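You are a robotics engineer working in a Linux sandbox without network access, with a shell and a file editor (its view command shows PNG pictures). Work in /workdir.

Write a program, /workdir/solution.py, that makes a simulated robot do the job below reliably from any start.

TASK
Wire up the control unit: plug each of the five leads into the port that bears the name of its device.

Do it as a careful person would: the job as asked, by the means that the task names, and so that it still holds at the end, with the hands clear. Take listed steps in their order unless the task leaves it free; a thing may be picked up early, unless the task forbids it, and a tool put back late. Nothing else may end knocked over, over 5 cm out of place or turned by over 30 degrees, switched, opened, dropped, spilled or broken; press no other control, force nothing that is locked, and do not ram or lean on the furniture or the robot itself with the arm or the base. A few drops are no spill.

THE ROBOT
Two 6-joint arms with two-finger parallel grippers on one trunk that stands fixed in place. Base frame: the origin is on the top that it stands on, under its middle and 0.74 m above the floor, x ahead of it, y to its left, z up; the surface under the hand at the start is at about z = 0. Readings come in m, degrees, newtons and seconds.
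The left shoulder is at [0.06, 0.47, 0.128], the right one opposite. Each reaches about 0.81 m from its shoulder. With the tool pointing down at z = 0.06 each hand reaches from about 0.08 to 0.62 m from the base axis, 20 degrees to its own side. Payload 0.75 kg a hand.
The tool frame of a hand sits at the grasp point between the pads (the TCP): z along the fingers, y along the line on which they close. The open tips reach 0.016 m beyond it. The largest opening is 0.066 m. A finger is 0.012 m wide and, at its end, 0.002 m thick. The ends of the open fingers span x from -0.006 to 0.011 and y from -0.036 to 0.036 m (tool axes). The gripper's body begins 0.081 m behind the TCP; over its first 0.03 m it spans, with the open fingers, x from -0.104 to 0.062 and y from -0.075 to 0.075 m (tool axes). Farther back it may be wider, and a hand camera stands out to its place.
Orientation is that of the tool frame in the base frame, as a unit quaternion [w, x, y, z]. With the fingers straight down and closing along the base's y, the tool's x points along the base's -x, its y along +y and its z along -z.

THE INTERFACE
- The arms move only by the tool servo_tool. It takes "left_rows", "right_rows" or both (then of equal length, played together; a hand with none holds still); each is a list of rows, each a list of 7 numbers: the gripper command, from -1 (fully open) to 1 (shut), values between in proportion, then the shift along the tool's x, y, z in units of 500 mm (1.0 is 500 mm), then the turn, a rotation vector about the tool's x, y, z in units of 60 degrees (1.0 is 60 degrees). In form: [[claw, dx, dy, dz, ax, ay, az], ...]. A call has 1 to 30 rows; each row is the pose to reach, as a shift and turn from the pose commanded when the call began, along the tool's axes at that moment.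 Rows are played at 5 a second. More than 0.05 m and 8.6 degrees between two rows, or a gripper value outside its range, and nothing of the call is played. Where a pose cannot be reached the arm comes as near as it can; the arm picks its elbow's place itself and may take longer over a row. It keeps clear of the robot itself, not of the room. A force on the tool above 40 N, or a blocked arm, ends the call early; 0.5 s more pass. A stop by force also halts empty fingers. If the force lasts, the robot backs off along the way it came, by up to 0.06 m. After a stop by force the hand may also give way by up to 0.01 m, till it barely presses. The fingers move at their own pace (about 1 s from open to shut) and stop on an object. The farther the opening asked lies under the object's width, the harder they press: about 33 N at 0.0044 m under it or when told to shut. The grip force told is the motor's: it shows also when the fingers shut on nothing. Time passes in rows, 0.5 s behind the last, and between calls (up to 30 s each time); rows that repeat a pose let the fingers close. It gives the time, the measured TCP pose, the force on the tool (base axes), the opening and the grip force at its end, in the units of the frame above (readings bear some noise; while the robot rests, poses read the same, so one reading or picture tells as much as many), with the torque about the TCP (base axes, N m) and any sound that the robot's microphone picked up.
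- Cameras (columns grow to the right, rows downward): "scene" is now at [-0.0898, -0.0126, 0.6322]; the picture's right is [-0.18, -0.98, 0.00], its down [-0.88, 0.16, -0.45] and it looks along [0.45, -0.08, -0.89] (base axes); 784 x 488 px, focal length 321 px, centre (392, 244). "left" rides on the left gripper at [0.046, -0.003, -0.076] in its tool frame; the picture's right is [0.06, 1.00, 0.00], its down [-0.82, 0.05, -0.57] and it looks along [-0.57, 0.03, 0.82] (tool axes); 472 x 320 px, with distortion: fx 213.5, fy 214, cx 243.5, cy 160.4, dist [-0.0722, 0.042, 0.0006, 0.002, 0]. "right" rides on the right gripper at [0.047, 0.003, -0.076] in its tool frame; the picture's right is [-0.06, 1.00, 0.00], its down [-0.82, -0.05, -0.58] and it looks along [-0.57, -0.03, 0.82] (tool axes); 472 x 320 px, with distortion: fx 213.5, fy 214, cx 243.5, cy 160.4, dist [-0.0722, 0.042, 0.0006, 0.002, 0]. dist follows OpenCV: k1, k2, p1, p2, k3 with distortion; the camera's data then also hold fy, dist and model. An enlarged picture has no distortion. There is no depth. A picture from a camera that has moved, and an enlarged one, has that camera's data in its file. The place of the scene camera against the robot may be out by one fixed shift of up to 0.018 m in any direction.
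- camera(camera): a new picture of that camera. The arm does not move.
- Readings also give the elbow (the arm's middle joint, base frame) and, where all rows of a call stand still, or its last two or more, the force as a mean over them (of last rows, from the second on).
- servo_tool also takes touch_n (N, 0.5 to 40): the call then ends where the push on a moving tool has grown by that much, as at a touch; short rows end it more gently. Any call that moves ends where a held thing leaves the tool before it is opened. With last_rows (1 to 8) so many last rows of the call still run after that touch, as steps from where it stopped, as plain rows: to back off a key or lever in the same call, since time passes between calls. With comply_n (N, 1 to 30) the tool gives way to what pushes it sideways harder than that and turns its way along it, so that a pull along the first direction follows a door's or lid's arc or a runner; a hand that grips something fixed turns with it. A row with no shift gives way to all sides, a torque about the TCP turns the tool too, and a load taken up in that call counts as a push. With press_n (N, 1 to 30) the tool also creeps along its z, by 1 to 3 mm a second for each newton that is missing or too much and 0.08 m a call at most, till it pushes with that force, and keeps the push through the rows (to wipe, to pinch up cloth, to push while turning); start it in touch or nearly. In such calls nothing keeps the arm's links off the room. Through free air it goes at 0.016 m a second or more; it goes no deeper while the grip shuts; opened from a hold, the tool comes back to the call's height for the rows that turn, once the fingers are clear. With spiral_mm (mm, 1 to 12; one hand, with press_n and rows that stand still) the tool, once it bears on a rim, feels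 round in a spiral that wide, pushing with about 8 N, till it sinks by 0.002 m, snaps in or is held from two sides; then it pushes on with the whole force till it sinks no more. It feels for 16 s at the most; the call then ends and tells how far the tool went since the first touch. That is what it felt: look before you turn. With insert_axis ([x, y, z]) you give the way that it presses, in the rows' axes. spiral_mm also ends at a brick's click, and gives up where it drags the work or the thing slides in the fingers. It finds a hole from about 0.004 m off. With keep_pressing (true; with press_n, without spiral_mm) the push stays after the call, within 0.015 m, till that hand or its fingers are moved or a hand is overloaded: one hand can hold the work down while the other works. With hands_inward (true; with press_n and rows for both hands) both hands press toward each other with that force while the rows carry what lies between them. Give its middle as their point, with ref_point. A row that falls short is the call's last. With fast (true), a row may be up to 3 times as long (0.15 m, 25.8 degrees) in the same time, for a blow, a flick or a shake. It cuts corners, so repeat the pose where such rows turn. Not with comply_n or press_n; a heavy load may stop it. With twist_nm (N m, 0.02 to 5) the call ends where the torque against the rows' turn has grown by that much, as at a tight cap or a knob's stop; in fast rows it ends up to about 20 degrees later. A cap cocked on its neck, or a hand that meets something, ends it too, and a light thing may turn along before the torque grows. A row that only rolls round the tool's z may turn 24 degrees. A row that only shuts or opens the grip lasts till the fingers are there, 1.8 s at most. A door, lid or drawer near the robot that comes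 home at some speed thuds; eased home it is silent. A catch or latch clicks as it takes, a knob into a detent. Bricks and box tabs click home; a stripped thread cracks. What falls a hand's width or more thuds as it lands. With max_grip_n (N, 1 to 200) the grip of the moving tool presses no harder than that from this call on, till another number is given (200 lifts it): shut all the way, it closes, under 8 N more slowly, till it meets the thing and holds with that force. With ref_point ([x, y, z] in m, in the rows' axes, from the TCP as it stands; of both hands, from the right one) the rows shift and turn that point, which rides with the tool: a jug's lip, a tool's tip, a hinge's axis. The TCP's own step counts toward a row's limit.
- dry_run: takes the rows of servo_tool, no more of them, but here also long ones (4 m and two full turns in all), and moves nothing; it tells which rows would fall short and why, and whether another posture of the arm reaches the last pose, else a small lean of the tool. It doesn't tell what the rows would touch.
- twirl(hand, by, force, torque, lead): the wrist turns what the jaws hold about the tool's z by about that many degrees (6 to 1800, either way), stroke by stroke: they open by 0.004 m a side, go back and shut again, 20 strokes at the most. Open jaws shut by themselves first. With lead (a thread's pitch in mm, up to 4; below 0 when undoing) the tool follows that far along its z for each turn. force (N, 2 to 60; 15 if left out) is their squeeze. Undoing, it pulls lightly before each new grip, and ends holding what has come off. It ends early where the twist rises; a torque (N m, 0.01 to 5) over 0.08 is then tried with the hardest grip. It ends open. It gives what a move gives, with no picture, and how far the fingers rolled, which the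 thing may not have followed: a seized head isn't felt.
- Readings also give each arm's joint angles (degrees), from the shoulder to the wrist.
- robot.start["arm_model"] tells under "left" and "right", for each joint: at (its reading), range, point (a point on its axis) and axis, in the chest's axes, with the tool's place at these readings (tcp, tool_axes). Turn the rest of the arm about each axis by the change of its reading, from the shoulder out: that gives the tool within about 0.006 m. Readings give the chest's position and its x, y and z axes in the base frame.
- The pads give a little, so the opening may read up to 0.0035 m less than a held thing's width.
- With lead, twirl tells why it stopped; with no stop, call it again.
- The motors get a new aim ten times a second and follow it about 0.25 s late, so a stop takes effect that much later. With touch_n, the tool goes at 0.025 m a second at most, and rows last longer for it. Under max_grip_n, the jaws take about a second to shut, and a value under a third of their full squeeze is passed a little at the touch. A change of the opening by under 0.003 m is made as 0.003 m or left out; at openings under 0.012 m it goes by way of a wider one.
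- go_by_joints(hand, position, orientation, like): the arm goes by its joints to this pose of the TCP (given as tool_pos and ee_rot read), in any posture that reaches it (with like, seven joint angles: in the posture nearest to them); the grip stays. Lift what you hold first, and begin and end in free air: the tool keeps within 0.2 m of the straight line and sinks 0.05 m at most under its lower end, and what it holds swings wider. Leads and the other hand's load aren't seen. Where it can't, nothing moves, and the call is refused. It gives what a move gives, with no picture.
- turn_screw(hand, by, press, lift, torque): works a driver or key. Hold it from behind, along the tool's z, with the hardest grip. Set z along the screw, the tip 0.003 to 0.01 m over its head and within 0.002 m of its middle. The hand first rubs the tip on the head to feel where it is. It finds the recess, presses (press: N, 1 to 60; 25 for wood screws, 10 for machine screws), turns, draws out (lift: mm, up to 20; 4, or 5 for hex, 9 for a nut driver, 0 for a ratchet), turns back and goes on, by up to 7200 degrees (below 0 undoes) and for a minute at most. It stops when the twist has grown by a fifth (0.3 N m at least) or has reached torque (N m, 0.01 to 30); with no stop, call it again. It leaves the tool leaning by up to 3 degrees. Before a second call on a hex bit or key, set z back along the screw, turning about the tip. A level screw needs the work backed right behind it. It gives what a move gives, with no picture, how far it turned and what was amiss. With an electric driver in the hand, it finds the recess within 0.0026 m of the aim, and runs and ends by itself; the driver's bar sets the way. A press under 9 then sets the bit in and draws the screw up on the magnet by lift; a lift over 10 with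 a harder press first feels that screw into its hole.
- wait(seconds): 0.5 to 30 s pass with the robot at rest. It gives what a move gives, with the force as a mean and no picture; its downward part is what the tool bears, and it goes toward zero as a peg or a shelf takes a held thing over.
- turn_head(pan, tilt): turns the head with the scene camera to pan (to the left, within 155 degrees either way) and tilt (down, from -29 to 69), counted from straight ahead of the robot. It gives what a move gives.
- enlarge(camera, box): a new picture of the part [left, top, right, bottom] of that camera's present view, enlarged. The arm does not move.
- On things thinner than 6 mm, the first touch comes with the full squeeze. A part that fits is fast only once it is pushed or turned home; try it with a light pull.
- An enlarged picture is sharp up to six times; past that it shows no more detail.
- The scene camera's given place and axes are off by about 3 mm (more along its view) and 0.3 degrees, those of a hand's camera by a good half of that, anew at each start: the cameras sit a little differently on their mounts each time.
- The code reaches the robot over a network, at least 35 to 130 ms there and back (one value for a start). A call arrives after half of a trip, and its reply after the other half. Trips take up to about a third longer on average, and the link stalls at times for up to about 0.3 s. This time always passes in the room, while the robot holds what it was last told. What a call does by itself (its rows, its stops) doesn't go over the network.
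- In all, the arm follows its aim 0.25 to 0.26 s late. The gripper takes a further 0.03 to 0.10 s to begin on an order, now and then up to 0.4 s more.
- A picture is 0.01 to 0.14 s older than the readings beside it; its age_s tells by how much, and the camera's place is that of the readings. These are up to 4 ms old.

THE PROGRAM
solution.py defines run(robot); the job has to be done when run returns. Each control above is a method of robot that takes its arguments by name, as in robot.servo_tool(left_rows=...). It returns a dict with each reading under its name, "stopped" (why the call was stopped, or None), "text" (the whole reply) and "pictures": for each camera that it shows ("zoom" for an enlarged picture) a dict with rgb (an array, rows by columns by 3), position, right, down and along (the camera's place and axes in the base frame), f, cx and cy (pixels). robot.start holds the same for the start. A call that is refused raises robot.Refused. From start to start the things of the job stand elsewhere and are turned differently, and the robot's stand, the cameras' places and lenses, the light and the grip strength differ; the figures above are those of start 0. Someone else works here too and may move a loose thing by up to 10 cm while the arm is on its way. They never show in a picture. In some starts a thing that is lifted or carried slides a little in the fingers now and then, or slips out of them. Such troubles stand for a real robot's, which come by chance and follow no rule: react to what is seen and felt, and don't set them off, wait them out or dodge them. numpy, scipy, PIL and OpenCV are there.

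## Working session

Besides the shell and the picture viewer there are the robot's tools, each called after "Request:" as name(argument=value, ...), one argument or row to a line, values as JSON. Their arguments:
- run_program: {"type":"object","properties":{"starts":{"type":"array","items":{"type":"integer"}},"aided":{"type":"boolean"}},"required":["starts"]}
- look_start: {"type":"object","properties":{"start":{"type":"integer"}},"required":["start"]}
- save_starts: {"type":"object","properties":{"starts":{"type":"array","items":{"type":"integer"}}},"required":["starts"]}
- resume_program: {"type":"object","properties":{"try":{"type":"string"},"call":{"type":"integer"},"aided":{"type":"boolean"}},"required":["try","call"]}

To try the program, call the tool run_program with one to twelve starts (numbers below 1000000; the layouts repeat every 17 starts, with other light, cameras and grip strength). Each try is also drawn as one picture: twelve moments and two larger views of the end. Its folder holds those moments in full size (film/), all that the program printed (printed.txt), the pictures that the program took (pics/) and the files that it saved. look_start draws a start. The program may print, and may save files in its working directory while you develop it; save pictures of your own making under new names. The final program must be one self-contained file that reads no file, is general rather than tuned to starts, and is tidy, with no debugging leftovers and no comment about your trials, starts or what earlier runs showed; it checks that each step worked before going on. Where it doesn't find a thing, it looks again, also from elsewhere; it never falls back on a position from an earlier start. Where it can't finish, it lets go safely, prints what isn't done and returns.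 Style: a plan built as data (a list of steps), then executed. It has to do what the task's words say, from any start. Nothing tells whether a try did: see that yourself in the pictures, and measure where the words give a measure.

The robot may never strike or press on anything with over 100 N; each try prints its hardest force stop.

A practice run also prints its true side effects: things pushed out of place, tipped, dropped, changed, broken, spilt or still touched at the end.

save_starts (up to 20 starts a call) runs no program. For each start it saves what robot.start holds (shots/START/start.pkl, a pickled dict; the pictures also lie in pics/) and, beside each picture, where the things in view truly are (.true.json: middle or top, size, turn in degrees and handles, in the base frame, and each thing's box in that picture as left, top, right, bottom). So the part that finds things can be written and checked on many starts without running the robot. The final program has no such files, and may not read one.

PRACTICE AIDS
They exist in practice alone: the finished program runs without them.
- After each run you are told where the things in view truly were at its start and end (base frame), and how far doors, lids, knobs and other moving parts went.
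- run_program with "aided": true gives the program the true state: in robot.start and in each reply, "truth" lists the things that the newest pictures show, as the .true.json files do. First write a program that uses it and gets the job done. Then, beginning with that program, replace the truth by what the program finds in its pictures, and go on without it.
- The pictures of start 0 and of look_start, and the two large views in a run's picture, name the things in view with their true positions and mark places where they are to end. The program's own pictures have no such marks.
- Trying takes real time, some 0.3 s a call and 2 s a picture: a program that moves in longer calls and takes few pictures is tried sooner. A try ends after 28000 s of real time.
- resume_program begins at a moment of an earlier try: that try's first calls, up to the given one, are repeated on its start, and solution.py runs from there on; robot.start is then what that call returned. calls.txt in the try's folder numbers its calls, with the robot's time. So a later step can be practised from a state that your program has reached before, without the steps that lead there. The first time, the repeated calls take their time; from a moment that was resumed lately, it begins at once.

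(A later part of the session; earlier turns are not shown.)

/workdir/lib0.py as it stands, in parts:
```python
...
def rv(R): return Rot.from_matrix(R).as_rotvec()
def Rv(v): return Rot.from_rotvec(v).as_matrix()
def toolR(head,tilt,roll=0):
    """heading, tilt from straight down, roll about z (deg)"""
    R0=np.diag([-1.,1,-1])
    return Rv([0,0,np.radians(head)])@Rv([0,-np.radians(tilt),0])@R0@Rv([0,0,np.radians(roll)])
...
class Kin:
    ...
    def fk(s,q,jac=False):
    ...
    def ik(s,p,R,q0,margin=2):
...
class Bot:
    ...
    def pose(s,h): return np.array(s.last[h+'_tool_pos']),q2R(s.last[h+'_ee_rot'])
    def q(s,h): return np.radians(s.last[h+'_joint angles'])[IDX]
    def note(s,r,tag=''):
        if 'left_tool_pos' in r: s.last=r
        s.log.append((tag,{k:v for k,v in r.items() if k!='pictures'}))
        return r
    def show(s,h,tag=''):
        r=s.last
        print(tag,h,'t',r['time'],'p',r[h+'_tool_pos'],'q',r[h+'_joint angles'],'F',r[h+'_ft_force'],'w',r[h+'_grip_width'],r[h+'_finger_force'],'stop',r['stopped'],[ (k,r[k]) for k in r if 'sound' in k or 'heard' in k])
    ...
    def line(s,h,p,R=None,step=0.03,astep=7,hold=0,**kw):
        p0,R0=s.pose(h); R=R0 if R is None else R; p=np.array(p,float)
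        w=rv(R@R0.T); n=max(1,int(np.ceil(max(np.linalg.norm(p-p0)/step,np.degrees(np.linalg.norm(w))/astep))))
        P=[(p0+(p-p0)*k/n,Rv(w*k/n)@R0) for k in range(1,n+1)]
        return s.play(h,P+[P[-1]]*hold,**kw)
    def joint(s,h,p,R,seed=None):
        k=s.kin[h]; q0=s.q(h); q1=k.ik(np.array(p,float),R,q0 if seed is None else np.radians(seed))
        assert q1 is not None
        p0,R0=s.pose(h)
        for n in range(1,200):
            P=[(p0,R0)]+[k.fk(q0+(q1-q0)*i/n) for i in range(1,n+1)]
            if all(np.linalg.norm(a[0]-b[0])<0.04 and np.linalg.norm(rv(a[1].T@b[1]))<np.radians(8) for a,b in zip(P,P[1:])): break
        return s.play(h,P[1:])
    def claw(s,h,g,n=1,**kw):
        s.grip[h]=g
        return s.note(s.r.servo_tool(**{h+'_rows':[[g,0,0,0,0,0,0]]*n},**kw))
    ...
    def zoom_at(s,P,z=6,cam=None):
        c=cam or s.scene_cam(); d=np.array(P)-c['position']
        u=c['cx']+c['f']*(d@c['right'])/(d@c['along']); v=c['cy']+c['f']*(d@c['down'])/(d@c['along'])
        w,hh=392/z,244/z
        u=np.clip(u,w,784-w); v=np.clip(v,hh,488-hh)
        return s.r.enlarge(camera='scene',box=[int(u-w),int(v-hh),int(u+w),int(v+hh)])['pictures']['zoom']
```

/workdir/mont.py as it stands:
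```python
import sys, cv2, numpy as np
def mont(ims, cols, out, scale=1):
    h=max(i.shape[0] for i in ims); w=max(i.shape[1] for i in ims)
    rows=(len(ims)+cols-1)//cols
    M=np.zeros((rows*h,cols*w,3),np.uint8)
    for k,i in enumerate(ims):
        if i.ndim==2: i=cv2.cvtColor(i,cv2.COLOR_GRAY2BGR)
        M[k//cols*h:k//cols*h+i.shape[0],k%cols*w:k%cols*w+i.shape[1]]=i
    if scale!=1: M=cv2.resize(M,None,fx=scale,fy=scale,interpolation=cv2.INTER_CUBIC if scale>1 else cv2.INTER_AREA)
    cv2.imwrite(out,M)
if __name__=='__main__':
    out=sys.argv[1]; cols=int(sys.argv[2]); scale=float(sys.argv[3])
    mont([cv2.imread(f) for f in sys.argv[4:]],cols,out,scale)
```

View /workdir/view/a.png

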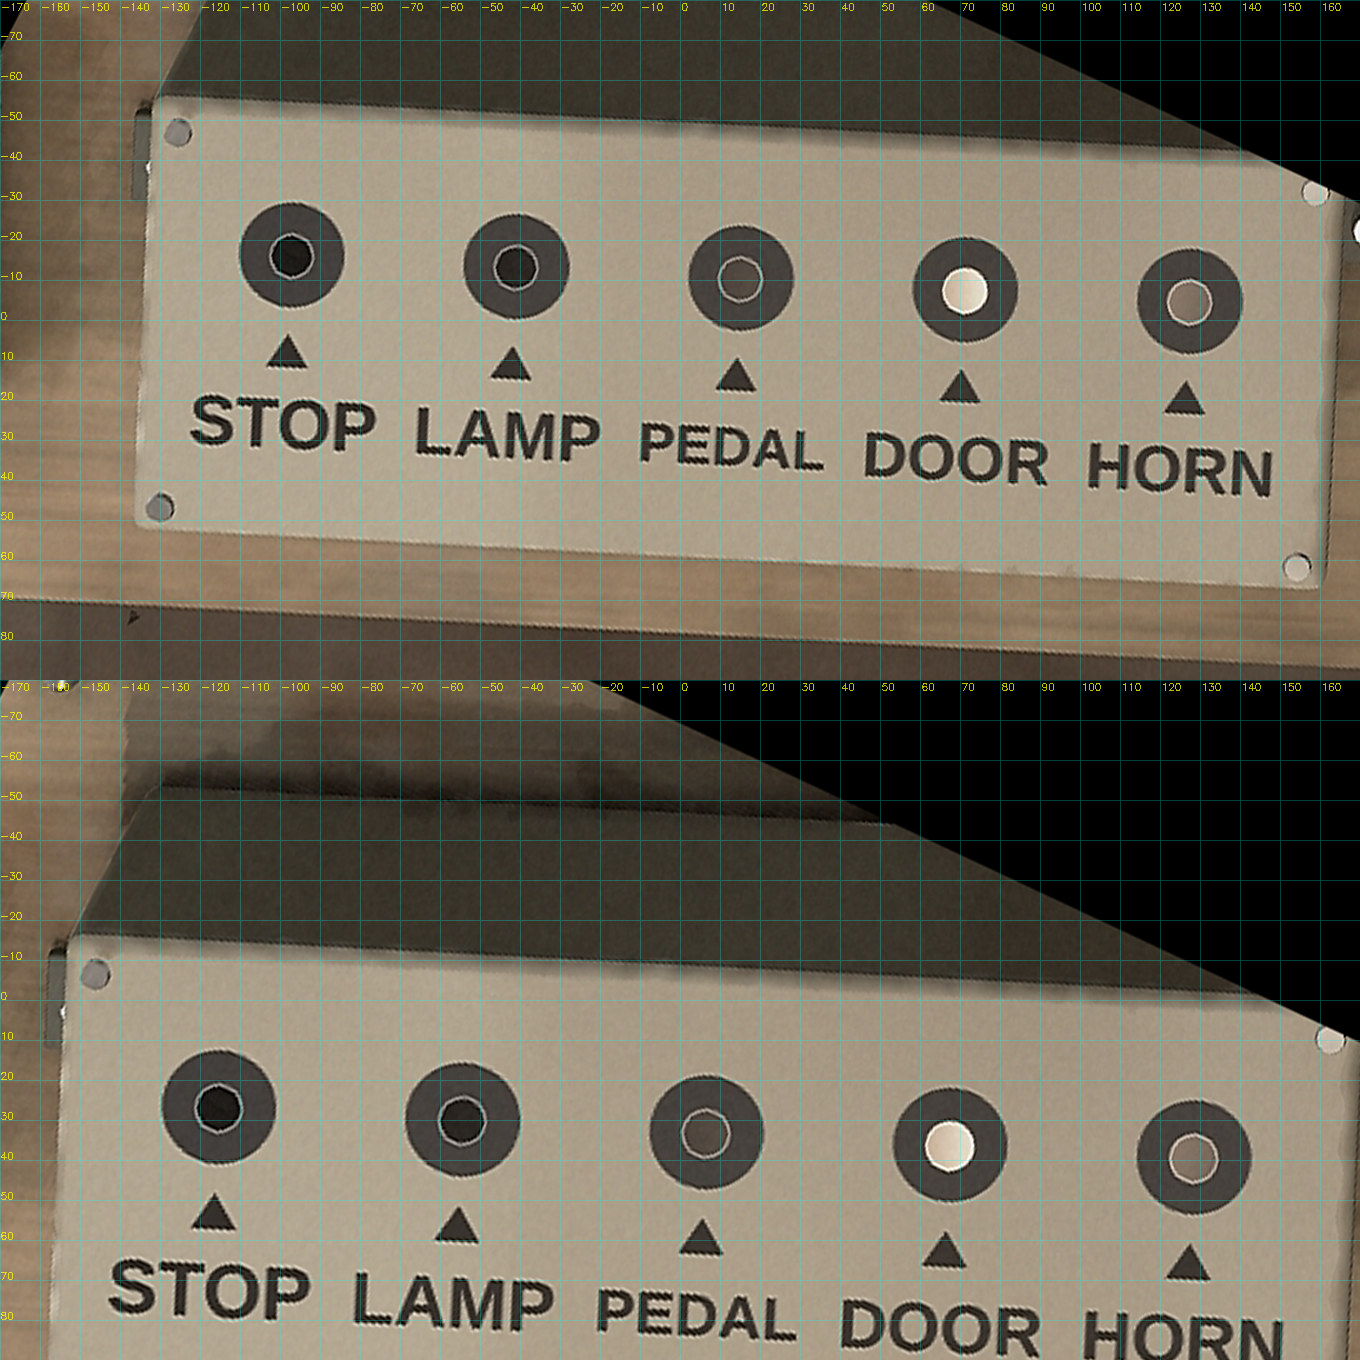

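```bash
cd /workdir; cat > exp.py <<'E'
def settle(b,h,p,R,n=2):
    for i in range(n):
        b.line(h,p,R); b.show(h,'settle')
def run(robot):
    b=Bot(robot); h='left'
    b.line('right',[0.3,-0.3,0.25])
    yaw=18; th=38; C=np.array([0.256,0.104,0.0095]); d=np.array([np.cos(np.radians(yaw)),np.sin(np.radians(yaw)),0])
    R=toolR(yaw,th,180); G=C-0.002*d+[0,0,0.0056]
    b.grip[h]=-0.2
    b.joint(h,G+[0,0,0.10],R,seed=[81,26,109,-54,61,-54]); b.show(h)
    robot.camera(camera=h)
    settle(b,h,G+[0,0,0.04],R)
    robot.camera(camera=h)
    robot.enlarge(camera=h,box=[160,100,330,215])
    r=b.line(h,G+[0,0,-0.01],R,step=0.005,touch_n=4); print(r['text'])
    robot.camera(camera=h); b.zoom_at(G,3)
    r=b.claw(h,1); print(r['text'])
    robot.camera(camera=h)
    b.line(h,G+[0,0,0.12],R); b.show(h)
    robot.camera(camera=h)
    robot.enlarge(camera=h,box=[160,100,330,215])
    b.zoom_at(G+[0,0,0.1],2)
    port=np.array([0.4263,0.0808,0.048])
    R2=toolR(5,90-th,0)
    b.joint(h,port+[-0.05,0,0.10],R2,seed=[59,24,98,-56,47,95]); b.show(h)
    robot.camera(camera=h); b.zoom_at(G+[0,0,0.1],2)
    settle(b,h,port+[-0.005,0,0.045],R2)
    robot.camera(camera=h)
    robot.enlarge(camera=h,box=[160,40,330,155])
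    b.zoom_at(port,2)
    b.joint('right',port+[0.0,-0.13,0.06],toolR(80,30,180),seed=[50,20,90,30,60,150]); b.show('right')
    robot.camera(camera='right')
    pickle.dump(b.log,open('log.pkl','wb'))
E
cat lib0.py exp.py > solution.py
```

```text
(no output)
```

Request:
run_program(
  starts=[0],
  aided=true,
)

```text
start 0: the program ran to its end; ended at 26 s after 26 calls; force stops 0; side effects: wire door plug is still touched; wire door lead is still touched; picture: runs/004_start0/film.png
truly, at the start (base frame, m): grey lead middle [0.231, -0.268, 0.003]; grey plug middle [0.302, -0.026, 0.009], turned 107.0 degrees; yellow lead middle [0.255, -0.252, 0.004]; yellow plug middle [0.302, -0.094, 0.01], turned 107.0 degrees; white lead middle [0.317, -0.214, 0.004]; white plug middle [0.382, -0.156, 0.01], turned 98.0 degrees; blue lead middle [0.201, 0.181, 0.004]; blue plug middle [0.256, 0.104, 0.01], turned 108.0 degrees; orange lead middle [0.143, 0.211, 0.003]; orange plug middle [0.273, 0.045, 0.009], turned 101.0 degrees; spare stop button middle [0.524, -0.293, 0.05], slid to 0.0 (shut 0.0, open 0.008); spare pedal middle [0.381, 0.392, 0.036], turned to -0.0 degrees (shut 0.0, open 11.0)
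truly, at the end (base frame, m): grey lead middle [0.231, -0.268, 0.003]; grey plug middle [0.302, -0.026, 0.009], turned 107.0 degrees; yellow lead middle [0.255, -0.252, 0.004]; yellow plug middle [0.302, -0.094, 0.01], turned 107.0 degrees; white lead middle [0.317, -0.214, 0.004]; white plug middle [0.382, -0.156, 0.01], turned 98.0 degrees; blue lead middle [0.345, 0.117, 0.074]; blue plug middle [0.426, 0.08, 0.09], turned -105.0 degrees; orange lead middle [0.143, 0.211, 0.003]; orange plug middle [0.273, 0.045, 0.009], turned 101.0 degrees; spare stop button middle [0.524, -0.293, 0.05], slid to 0.0 (shut 0.0, open 0.008); spare pedal middle [0.381, 0.392, 0.036], turned to -0.0 degrees (shut 0.0, open 11.0)
truly, parts that move: spare stop button slides from 0 (shut) to 8 (open) mm: 0 at the start, 0 to 0 on the way, 0 at the end; spare pedal turns from 0 (shut) to 11 (open) degrees: -0 at the start, -0 to -0 on the way, -0 at the end
028, 0.0146]
left_ee_rot: [-0.05, 0.933, 0.144, 0.325]
left_ft_force: [-1.1, 1.0, 3.3]
left_wrist_torque: [0.04, 0.03, -0.05]
left_grip_width: 0.0403
left_finger_force: 0.6
left_joint angles: [79.4, 26.5, 0.0, 105.1, -44.2, 62.4, -57.0]
left_elbow: [0.094, 0.286, 0.3699]
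right_tool_pos: [0.3013, -0.2972, 0.2497]
right_ee_rot: [-0.006, -0.002, 1.0, -0.003]
right_ft_force: [2.2, 1.9, 1.7]
right_wrist_torque: [-0.11, 0.07, 0.02]
right_grip_width: 0.0661
right_finger_force: 0.1
right_joint angles: [35.5, -11.2, 0.0, 98.2, 0.2, 93.8, 35.3]
right_elbow: [0.06, -0.4702, 0.4339]
left joints allow a turn about the tool's z of: [110.0, -230.0]
chest position: [0.0001, -0.0, 0.1281]
chest axes: [[1.0, 0.0, 0.0], [0.0, 1.0, 0.0], [0.0, 0.0, 1.0]]
head pan, tilt: [-10.1, 63.0]
stopped in row 10 (left hand): the force on the tool changed by as much as was asked; the commanded pose now lies on the row's line, as far along as the tool got
time: 12.9
left_tool_pos: [0.2541, 0.1034, 0.0145]
left_ee_rot: [-0.051, 0.933, 0.145, 0.325]
left_ft_force: [-1.1, 2.9, 0.0]
left_mean force: [-0.43, 1.47, 0.65]
left_wrist_torque: [-0.09, -0.01, -0.1]
left_grip_width: 0.0175
left_finger_force: 33.0
left_joint angles: [79.4, 26.5, 0.0, 105.1, -44.1, 62.5, -57.0]
left_elbow: [0.094, 0.286, 0.3699]
right_tool_pos: [0.3013, -0.2972, 0.2497]
right_ee_rot: [-0.006, -0.002, 1.0, -0.003]
right_ft_force: [2.1, 1.6, 2.2]
right_mean force: [1.79, 1.01, 1.59]
right_wrist_torque: [-0.09, 0.05, 0.04]
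right_grip_width: 0.0661
right_finger_force: 0.0
right_joint angles: [35.5, -11.2, 0.0, 98.2, 0.2, 93.8, 35.3]
right_elbow: [0.06, -0.4702, 0.4339]
left joints allow a turn about the tool's z of: [110.0, -230.0]
chest position: [0.0001, -0.0, 0.1281]
chest axes: [[1.0, 0.0, 0.0], [0.0, 1.0, 0.0], [0.0, 0.0, 1.0]]
head pan, tilt: [-10.1, 63.0]
 left t 14.6 p [0.2523, 0.1055, 0.1266] q [79.3, 15.0, 0.0, 98.2, -38.7, 76.6, -70.6] F [0.0, -1.2, -3.4] w 0.0175 32.8 stop None []
 left t 19.7 p [0.376, 0.0822, 0.1562] q [68.3, 19.0, 0.0, 93.0, -56.7, 63.8, 98.9] F [-2.3, 4.2, 0.0] w 0.0163 33.1 stop None []
settle left t 21.0 p [0.4202, 0.0804, 0.0931] q [63.2, 27.7, 0.0, 92.4, -62.2, 55.9, 104.0] F [-1.6, 4.0, 0.1] w 0.0163 33.2 stop None []
settle left t 21.9 p [0.4218, 0.0795, 0.0939] q [63.1, 27.8, 0.0, 91.9, -61.9, 55.8, 102.9] F [-2.6, 3.7, 0.3] w 0.0163 32.9 stop None []
 right t 25.8 p [0.4265, -0.0517, 0.1068] q [42.6, 26.8, 0.0, 80.3, 22.6, 51.1, 131.5] F [-3.7, -3.8, -0.2] w 0.0661 0.1 stop None []
```

```bash
cd /workdir; head -8 runs/004_start0/printed.txt; cd runs/004_start0/pics; ls *.png | tr '\n' ' '; python3 - <<'E'
import glob,cv2,sys
sys.path.insert(0,'/workdir')
from mont import mont
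fs=[f for f in sorted(glob.glob('*.png')) if not f.startswith('000')]
a=[];b=[]
for f in fs:
    im=cv2.imread(f); cv2.putText(im,f,(5,15),0,0.5,(0,255,0)); (a if im.shape[1]<500 else b).append(im)
mont(a,3,'/workdir/view/a.png'); mont(b,2,'/workdir/view/b.png')
E
```

```text
 left t 7.0 p [0.2543, 0.1037, 0.1107] q [79.1, 16.8, 0.0, 98.9, -39.2, 74.8, -68.1] F [0.9, -3.5, -1.3] w 0.0399 0.1 stop None []
settle left t 8.0 p [0.2537, 0.101, 0.0652] q [79.4, 20.4, 0.0, 103.1, -41.6, 67.4, -62.4] F [-0.3, -1.2, 1.7] w 0.0399 0.0 stop None []
settle left t 8.8 p [0.2531, 0.1032, 0.0523] q [79.4, 21.9, 0.0, 103.7, -41.9, 66.6, -61.6] F [-0.9, 0.8, 0.9] w 0.0399 0.1 stop None []
STOP stopped in row 10 (left hand): the force on the tool changed by as much as was asked; the commanded pose now lies on the row's line, as far along as the tool got
time: 11.6
left_tool_pos: [0.2542, 0.1028, 0.0146]
left_ee_rot: [-0.05, 0.933, 0.144, 0.325]
left_ft_force: [-1.1, 1.0, 3.3]
000_left.png 000_right.png 000_scene.png 004_left.png 007_left.png 008_zoom.png 010_left.png 011_zoom.png 014_left.png 016_left.png 017_zoom.png 018_zoom.png 021_left.png 022_zoom.png 025_left.png 026_zoom.png 027_zoom.png 030_right.png 
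```

View /workdir/view/a.png

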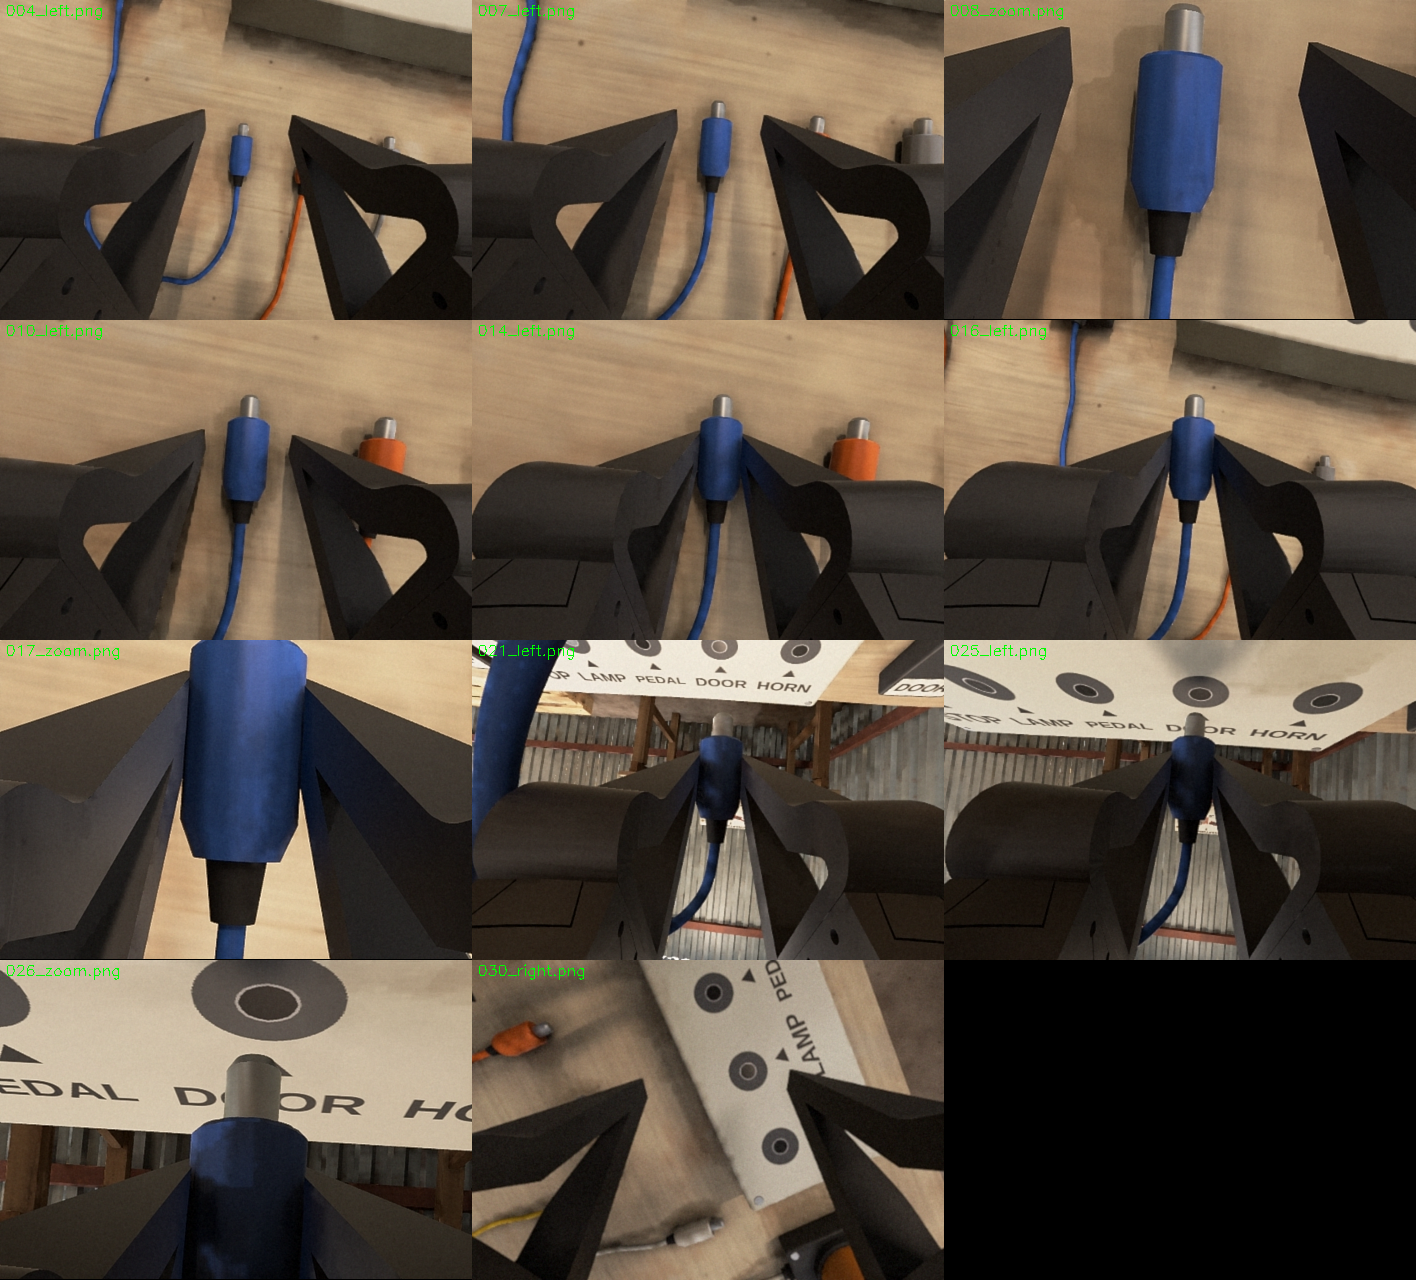

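View /workdir/view/b.png

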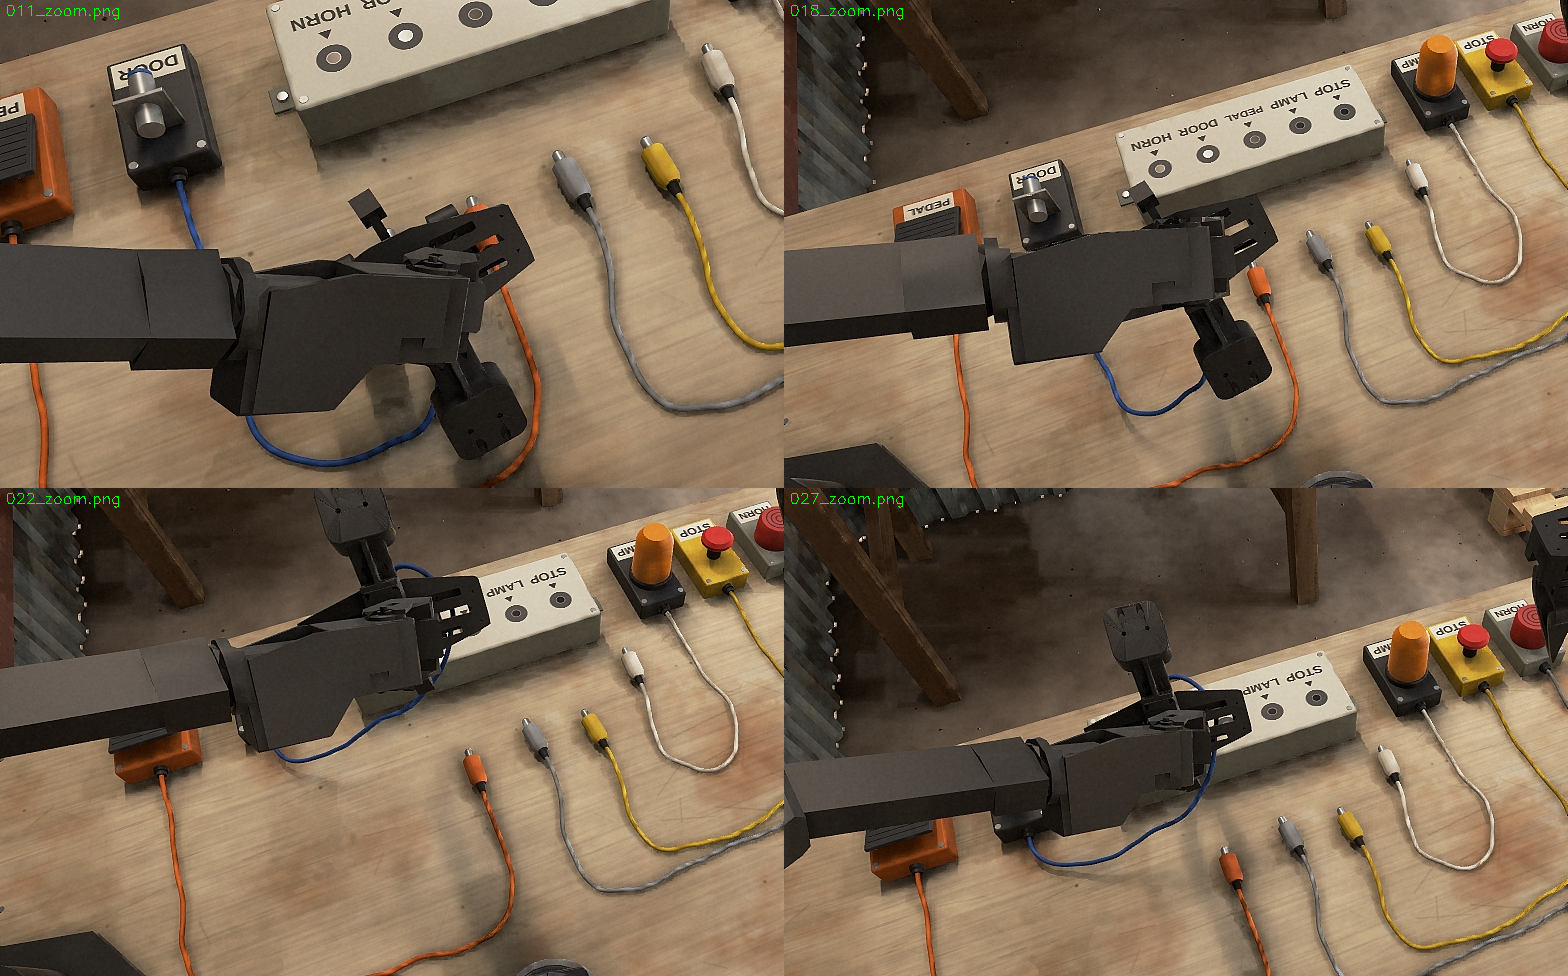

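```bash
cd /workdir; cat runs/004_start0/calls.txt | tail -8; cat >> lib0.py <<'E'
def brief(r,h):
    t=[l for l in r['text'].split('\n') if not any(l.startswith(k) for k in('left','right','chest','head','time'))]
    print('  >',t,r['time'],r[h+'_tool_pos'],r[h+'_ee_rot'],'F',r[h+'_ft_force'],'w',r[h+'_grip_width'],[(t['name'],t['centre'],t.get('tilt')) for t in r.get('truth',[]) if t['name']=='blue plug'])
E
cat > exp.py <<'E'
def run(robot):
    b=Bot(robot); h='left'; b.grip[h]=1
    th=np.radians(38); ax=[np.cos(th),0,np.sin(th)]
    p,R=b.pose(h)
    brief(b.line(h,p+[0,0,-0.04],R,step=0.004,touch_n=3),h)
    brief(robot.camera(camera=h)|b.last,h); robot.enlarge(camera=h,box=[160,40,330,155])
    brief(b.note(robot.servo_tool(left_rows=[[1,0,0,0,0,0,0]]*5,press_n=25,spiral_mm=5,insert_axis=ax)),h)
    robot.enlarge(camera=h,box=[160,40,330,155])
    r=robot.camera(camera=h); print(r.keys(), [t for t in r['truth'] if t['name']=='blue plug'])
    brief(b.claw(h,-0.05),h)
    robot.enlarge(camera=h,box=[160,40,330,155])
    p,R=b.pose(h)
    brief(b.line(h,p-0.06*R[:,2],R,step=0.015),h)
    r=robot.camera(camera=h);print([t for t in r['truth'] if t['name']=='blue plug'])
    b.zoom_at(p,2,robot.camera(camera='scene')['pictures']['scene'])
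    brief(b.line(h,p-0.1*R[:,2]+[-0.05,0.1,0.1],R),h)
    b.zoom_at(p,2,robot.camera(camera='scene')['pictures']['scene'])
E
cat lib0.py exp.py > solution.py
cat > pics.py <<'E'
import glob,cv2,sys
from mont import mont
d=sys.argv[1]; lo=int(sys.argv[2]) if len(sys.argv)>2 else 1; hi=int(sys.argv[3]) if len(sys.argv)>3 else 10**6
a=[];b=[]
for f in sorted(glob.glob(d+'/pics/*.png')):
    n=f.split('/')[-1]
    if not lo<=int(n.split('_')[0])<=hi: continue
    im=cv2.imread(f); cv2.putText(im,n,(5,15),0,0.5,(0,255,0)); (a if im.shape[1]<500 else b).append(im)
if a: mont(a,3,'/workdir/view/a.png')
if b: mont(b,2,'/workdir/view/b.png')
print(len(a),len(b))
E
```

```text
19 19.8 s enlarge
20 21.0 s servo_tool
21 21.9 s servo_tool
22 21.9 s camera
23 22.0 s enlarge
24 22.1 s enlarge
25 25.8 s servo_tool
26 25.8 s camera
```

Request:
resume_program(
  try="runs/004_start0",
  call=21,
  aided=true,
)

```text
start 0: the program ran to its end; ended at 44 s after 15 calls; force stops 0; side effects: none; picture: runs/005_start0/film.png
truly, at the start (base frame, m): grey lead middle [0.231, -0.268, 0.003]; grey plug middle [0.302, -0.026, 0.009], turned 107.0 degrees; yellow lead middle [0.255, -0.252, 0.004]; yellow plug middle [0.302, -0.094, 0.01], turned 107.0 degrees; white lead middle [0.317, -0.214, 0.004]; white plug middle [0.382, -0.156, 0.01], turned 98.0 degrees; blue lead middle [0.201, 0.181, 0.004]; blue plug middle [0.256, 0.104, 0.01], turned 108.0 degrees; orange lead middle [0.143, 0.211, 0.003]; orange plug middle [0.273, 0.045, 0.009], turned 101.0 degrees; spare stop button middle [0.524, -0.293, 0.05], slid to 0.0 (shut 0.0, open 0.008); spare pedal middle [0.381, 0.392, 0.036], turned to -0.0 degrees (shut 0.0, open 11.0)
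truly, at the end (base frame, m): grey lead middle [0.231, -0.268, 0.003]; grey plug middle [0.302, -0.026, 0.009], turned 107.0 degrees; yellow lead middle [0.255, -0.252, 0.004]; yellow plug middle [0.302, -0.094, 0.01], turned 107.0 degrees; white lead middle [0.317, -0.214, 0.004]; white plug middle [0.382, -0.156, 0.01], turned 98.0 degrees; blue lead middle [0.338, 0.106, 0.021]; blue plug middle [0.473, 0.076, 0.059], turned 146.0 degrees; orange lead middle [0.143, 0.211, 0.003]; orange plug middle [0.273, 0.045, 0.009], turned 101.0 degrees; spare stop button middle [0.524, -0.293, 0.05], slid to 0.0 (shut 0.0, open 0.008); spare pedal middle [0.381, 0.392, 0.036], turned to -0.0 degrees (shut 0.0, open 11.0)
truly, parts that move: spare stop button slides from 0 (shut) to 8 (open) mm: 0 at the start, 0 to 0 on the way, 0 at the end; spare pedal turns from 0 (shut) to 11 (open) degrees: -0 at the start, -0 to -0 on the way, -0 at the end
STOP stopped in row 6 (left hand): the force on the tool changed by as much as was asked; the commanded pose now lies on the row's line, as far along as the tool got
  > ["stopped in row 6 (left hand): the force on the tool changed by as much as was asked; the commanded pose now lies on the row's line, as far along as the tool got"] 23.7 [0.4247, 0.0765, 0.0819] [0.441, -0.036, 0.897, 0.016] F [0.0, 0.7, 2.0] w 0.0163 [('blue plug', [0.429, 0.077, 0.078], 2)]
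  > ["stopped in row 6 (left hand): the force on the tool changed by as much as was asked; the commanded pose now lies on the row's line, as far along as the tool got"] 23.7 [0.4247, 0.0765, 0.0819] [0.441, -0.036, 0.897, 0.016] F [0.0, 0.7, 2.0] w 0.0163 [('blue plug', [0.429, 0.077, 0.078], 2)]
  > ['the left tool went since the first touch: [0.0111, 0.0034, -0.0003]'] 38.6 [0.4367, 0.0792, 0.0815] [0.448, -0.035, 0.893, 0.013] F [-2.8, 3.5, 8.6] w 0.0163 [('blue plug', [0.441, 0.08, 0.078], 3)]
dict_keys(['stopped', 'text', 'taken', 'truth', 'pictures']) [{'name': 'blue plug', 'centre': [0.441, 0.08, 0.078], 'size': [0.019, 0.019, 0.056], 'yaw': -106.0, 'tilt': 3, 'foot_top_z': [0.05, 0.107]}]
  > [] 40.3 [0.4367, 0.0791, 0.0816] [0.448, -0.035, 0.893, 0.012] F [0.7, -0.2, -0.1] w 0.0346 [('blue plug', [0.473, 0.076, 0.059], 89)]
  > [] 42.0 [0.3886, 0.0748, 0.0995] [0.436, -0.035, 0.899, 0.022] F [1.5, -4.3, -2.5] w 0.0346 [('blue plug', [0.473, 0.076, 0.059], 89)]
[{'name': 'blue plug', 'centre': [0.473, 0.076, 0.059], 'size': [0.019, 0.019, 0.056], 'yaw': 146.0, 'tilt': 89, 'foot_top_z': [0.046, 0.072]}]
  > [] 44.1 [0.3063, 0.1748, 0.2452] [0.452, -0.038, 0.891, 0.007] F [1.0, -3.8, 0.2] w 0.0346 [('blue plug', [0.473, 0.076, 0.059], 89)]
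```

```bash
cd /workdir; python3 pics.py runs/005_start0
```

```text
6 4
```

View /workdir/view/a.png

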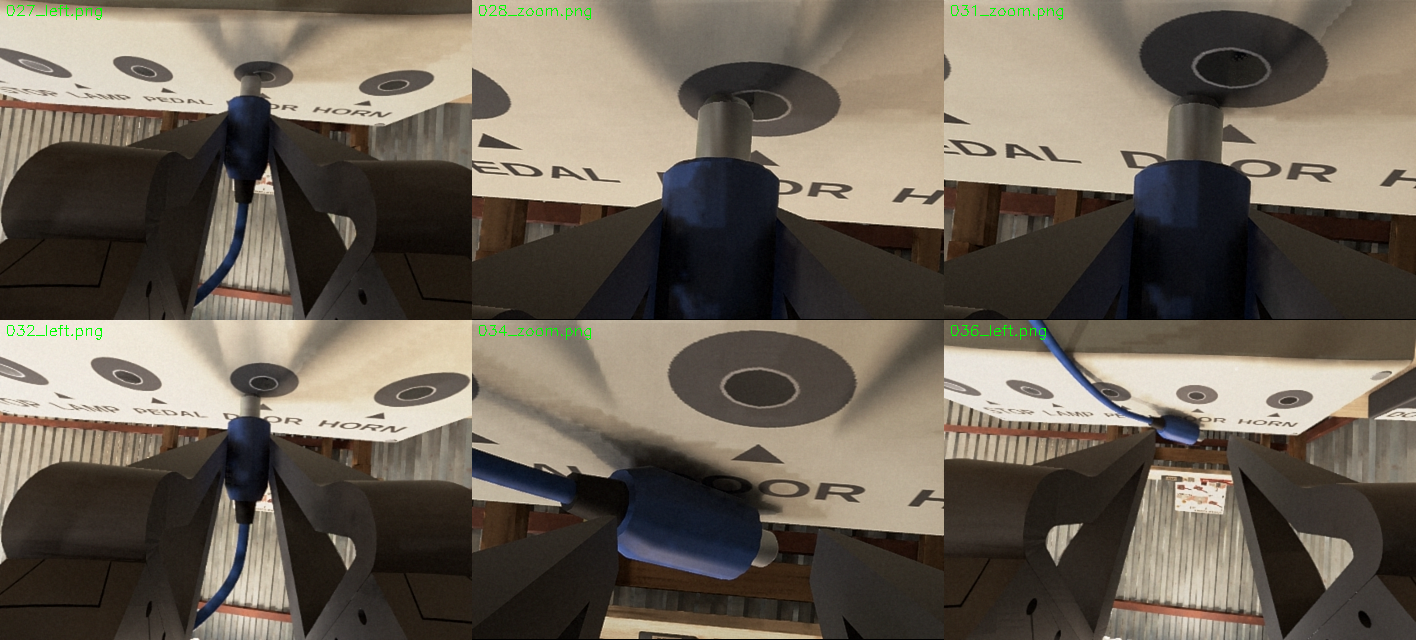

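```bash
cd /workdir; cat >> lib0.py <<'E'
class Bot2(Bot):
    """tracks the commanded pose"""
    def __init__(s,robot):
        super().__init__(robot); s.cmd={h:s.pose(h) for h in('left','right')}
    def qc(s,h): return s.kin[h].ik(*s.cmd[h],s.q(h),0)
    def play(s,h,poses,**kw):
        for i in range(0,len(poses),30):
            p0,R0=s.cmd[h]
            rows=[[s.grip[h]]+list(R0.T@(p-p0)/0.5)+list(np.degrees(rv(R0.T@R))/60) for p,R in poses[i:i+30]]
            r=s.note(s.r.servo_tool(**{h+'_rows':rows},**kw)); s.cmd[h]=poses[i:i+30][-1]
            s.log[-1][1]['cmd']=s.cmd[h]; s.log[-1][1]['hand']=h
            if r['stopped']: print('STOP',r['stopped']); break
        return r
    def line(s,h,p,R=None,step=0.03,astep=7,hold=0,**kw):
        p0,R0=s.cmd[h]; R=R0 if R is None else R; p=np.array(p,float)
        w=rv(R@R0.T); n=max(1,int(np.ceil(max(np.linalg.norm(p-p0)/step,np.degrees(np.linalg.norm(w))/astep))))
        P=[(p0+(p-p0)*k/n,Rv(w*k/n)@R0) for k in range(1,n+1)]
        return s.play(h,P+[P[-1]]*hold,**kw)
    def toq(s,h,q1,hold=0,**kw):
        k=s.kin[h]; q0=s.qc(h)
        for n in range(1,200):
            P=[s.cmd[h]]+[k.fk(q0+(q1-q0)*i/n) for i in range(1,n+1)]
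            if all(np.linalg.norm(a[0]-b[0])<0.04 and np.linalg.norm(rv(a[1].T@b[1]))<np.radians(8) for a,b in zip(P,P[1:])): break
        return s.play(h,P[1:]+[P[-1]]*hold,**kw)
    def joint(s,h,p,R,seed=None):
        q1=s.kin[h].ik(np.array(p,float),R,s.q(h) if seed is None else np.radians(seed))
        return s.toq(h,q1)
E
cat > exp.py <<'E'
def run(robot):
    import time
    b=Bot2(robot)
    b.line('right',[0.3,-0.3,0.25]); h='left'; k=b.kin[h]
    b.joint(h,[0.42,0.08,0.13],toolR(5,52,0),seed=[59,24,98,-56,47,95])
    q0=b.qc(h)
    def rep(tag):
        qm=k.ik(*b.pose(h),b.q(h),0); _,_,J,_=k.fk(qm,True)
        print(tag,np.degrees(b.qc(h)-q0).round(2),'meas',np.degrees(qm-q0).round(2),'err',np.degrees(b.qc(h)-qm).round(2),'tau',(J.T@np.r_[b.last[h+'_ft_force'],b.last[h+'_wrist_torque']]).round(2))
    np.set_printoptions(precision=2)
    rep('0')
    for a in [0.3,0.6,0.9,1.2,1.5,2,3,2.7,2.4,2.1,1.8,1.5,1.2,0.9,0.6,0.3,0,-1,-3,0,0,0]:
        b.toq(h,q0+np.radians(a)*np.array([1,-1,1,1,1,1])); rep('%.1f'%a)
    b.note(robot.wait(seconds=5)); rep('wait')
    pickle.dump(b.log,open('log.pkl','wb'))
E
cat lib0.py exp.py > solution.py
```

```text
(no output)
```

Request:
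run_program(
  starts=[0],
)

```text
start 0: the program ran to its end; ended at 27 s after 25 calls; force stops 0; side effects: none; picture: runs/006_start0/film.png
truly, at the start (base frame, m): grey lead middle [0.231, -0.268, 0.003]; grey plug middle [0.302, -0.026, 0.009], turned 107.0 degrees; yellow lead middle [0.255, -0.252, 0.004]; yellow plug middle [0.302, -0.094, 0.01], turned 107.0 degrees; white lead middle [0.317, -0.214, 0.004]; white plug middle [0.382, -0.156, 0.01], turned 98.0 degrees; blue lead middle [0.201, 0.181, 0.004]; blue plug middle [0.256, 0.104, 0.01], turned 108.0 degrees; orange lead middle [0.143, 0.211, 0.003]; orange plug middle [0.273, 0.045, 0.009], turned 101.0 degrees; spare stop button middle [0.524, -0.293, 0.05], slid to 0.0 (shut 0.0, open 0.008); spare pedal middle [0.381, 0.392, 0.036], turned to -0.0 degrees (shut 0.0, open 11.0)
truly, at the end (base frame, m): grey lead middle [0.231, -0.268, 0.003]; grey plug middle [0.302, -0.026, 0.009], turned 107.0 degrees; yellow lead middle [0.255, -0.252, 0.004]; yellow plug middle [0.302, -0.094, 0.01], turned 107.0 degrees; white lead middle [0.317, -0.214, 0.004]; white plug middle [0.382, -0.156, 0.01], turned 98.0 degrees; blue lead middle [0.201, 0.181, 0.004]; blue plug middle [0.256, 0.104, 0.01], turned 108.0 degrees; orange lead middle [0.143, 0.211, 0.003]; orange plug middle [0.273, 0.045, 0.009], turned 101.0 degrees; spare stop button middle [0.524, -0.293, 0.05], slid to 0.0 (shut 0.0, open 0.008); spare pedal middle [0.381, 0.392, 0.036], turned to -0.0 degrees (shut 0.0, open 11.0)
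truly, parts that move: spare stop button slides from 0 (shut) to 8 (open) mm: 0 at the start, 0 to 0 on the way, 0 at the end; spare pedal turns from 0 (shut) to 11 (open) degrees: -0 at the start, -0 to -0 on the way, -0 at the end
6   2.85] err [-0.13 -0.67 -0.17 -0.36  0.1  -0.15] tau [ 0.85  0.67 -1.15 -0.11 -1.07  0.06]
2.4 [ 2.4 -2.4  2.4  2.4  2.4  2.4] meas [ 2.64 -1.99  2.8   2.96  2.69  2.66] err [-0.24 -0.41 -0.4  -0.56 -0.29 -0.26] tau [-0.1   0.66  0.69  0.37  0.04  0.06]
2.1 [ 2.1 -2.1  2.1  2.1  2.1  2.1] meas [ 2.34 -2.06  2.54  2.71  2.4   1.99] err [-0.24 -0.04 -0.44 -0.61 -0.3   0.11] tau [-0.54 -0.27  0.39  0.13  0.51  0.07]
1.8 [ 1.8 -1.8  1.8  1.8  1.8  1.8] meas [ 1.87 -2.07  2.04  2.7   2.13  1.68] err [-0.07  0.27 -0.24 -0.9  -0.33  0.12] tau [-0.16  0.12  0.78  0.31  0.57  0.03]
1.5 [ 1.5 -1.5  1.5  1.5  1.5  1.5] meas [ 1.65 -2.    1.9   2.14  1.91  1.46] err [-0.15  0.5  -0.4  -0.64 -0.41  0.03] tau [-0.88 -0.33  0.91  0.22  0.92  0.04]
1.2 [ 1.2 -1.2  1.2  1.2  1.2  1.2] meas [ 1.3  -1.8   1.69  1.91  1.52  1.3 ] err [-0.1   0.6  -0.49 -0.71 -0.32 -0.1 ] tau [-0.8  -0.23  0.97  0.26  0.91  0.06]
0.9 [ 0.9 -0.9  0.9  0.9  0.9  0.9] meas [ 1.15 -1.5   1.68  0.98  1.08  1.39] err [-0.25  0.6  -0.78 -0.08 -0.18 -0.49] tau [-0.17 -0.15  0.77  0.27  0.64  0.01]
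0.6 [ 0.6 -0.6  0.6  0.6  0.6  0.6] meas [ 0.76 -1.33  1.3   1.01  0.8   0.77] err [-0.16  0.73 -0.7  -0.41 -0.2  -0.17] tau [-0.41 -0.45  0.9   0.3   0.9   0.07]
0.3 [ 0.3 -0.3  0.3  0.3  0.3  0.3] meas [ 0.45 -0.9   0.72  1.04  0.58  0.35] err [-0.15  0.6  -0.42 -0.74 -0.28 -0.05] tau [-0.47 -0.25  0.94  0.29  0.82  0.05]
0.0 [-0. -0.  0.  0. -0. -0.] meas [ 0.14 -0.61  0.52  0.8   0.16  0.04] err [-0.14  0.61 -0.52 -0.8  -0.16 -0.04] tau [-0.83 -0.05  1.03  0.3   0.89  0.05]
-1.0 [-1.  1. -1. -1. -1. -1.] meas [-1.    0.4  -0.57 -0.06 -0.76 -1.08] err [-0.    0.6  -0.43 -0.94 -0.24  0.08] tau [-1.16 -0.15  0.84  0.09  0.86 -0.  ]
-3.0 [-3.  3. -3. -3. -3. -3.] meas [-3.08  2.36 -2.1  -2.64 -3.17 -2.51] err [ 0.08  0.64 -0.9  -0.36  0.17 -0.49] tau [-1.11  0.04  1.27  0.34  1.02  0.05]
0.0 [-0. -0.  0. -0. -0.  0.] meas [ 0.03  0.87  0.29 -0.2  -0.48  0.23] err [-0.03 -0.87 -0.29  0.2   0.48 -0.23] tau [ 0.58  0.88 -0.78 -0.21 -1.06 -0.05]
0.0 [ 0. -0.  0. -0. -0.  0.] meas [ 0.06  0.85  0.35  0.01 -0.19  0.27] err [-0.06 -0.85 -0.35 -0.01  0.19 -0.27] tau [ 1.11  0.7  -0.91 -0.16 -1.13 -0.02]
0.0 [ 0. -0.  0. -0. -0.  0.] meas [ 0.06  0.85  0.35  0.01 -0.19  0.27] err [-0.06 -0.85 -0.35 -0.01  0.19 -0.27] tau [ 0.34  0.8  -0.86 -0.29 -1.02 -0.07]
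wait [ 0. -0.  0. -0. -0.  0.] meas [ 0.06  0.85  0.35  0.01 -0.19  0.27] err [-0.06 -0.85 -0.35 -0.01  0.19 -0.27] tau [ 0.73  1.03 -0.51 -0.02 -0.97 -0.  ]
```

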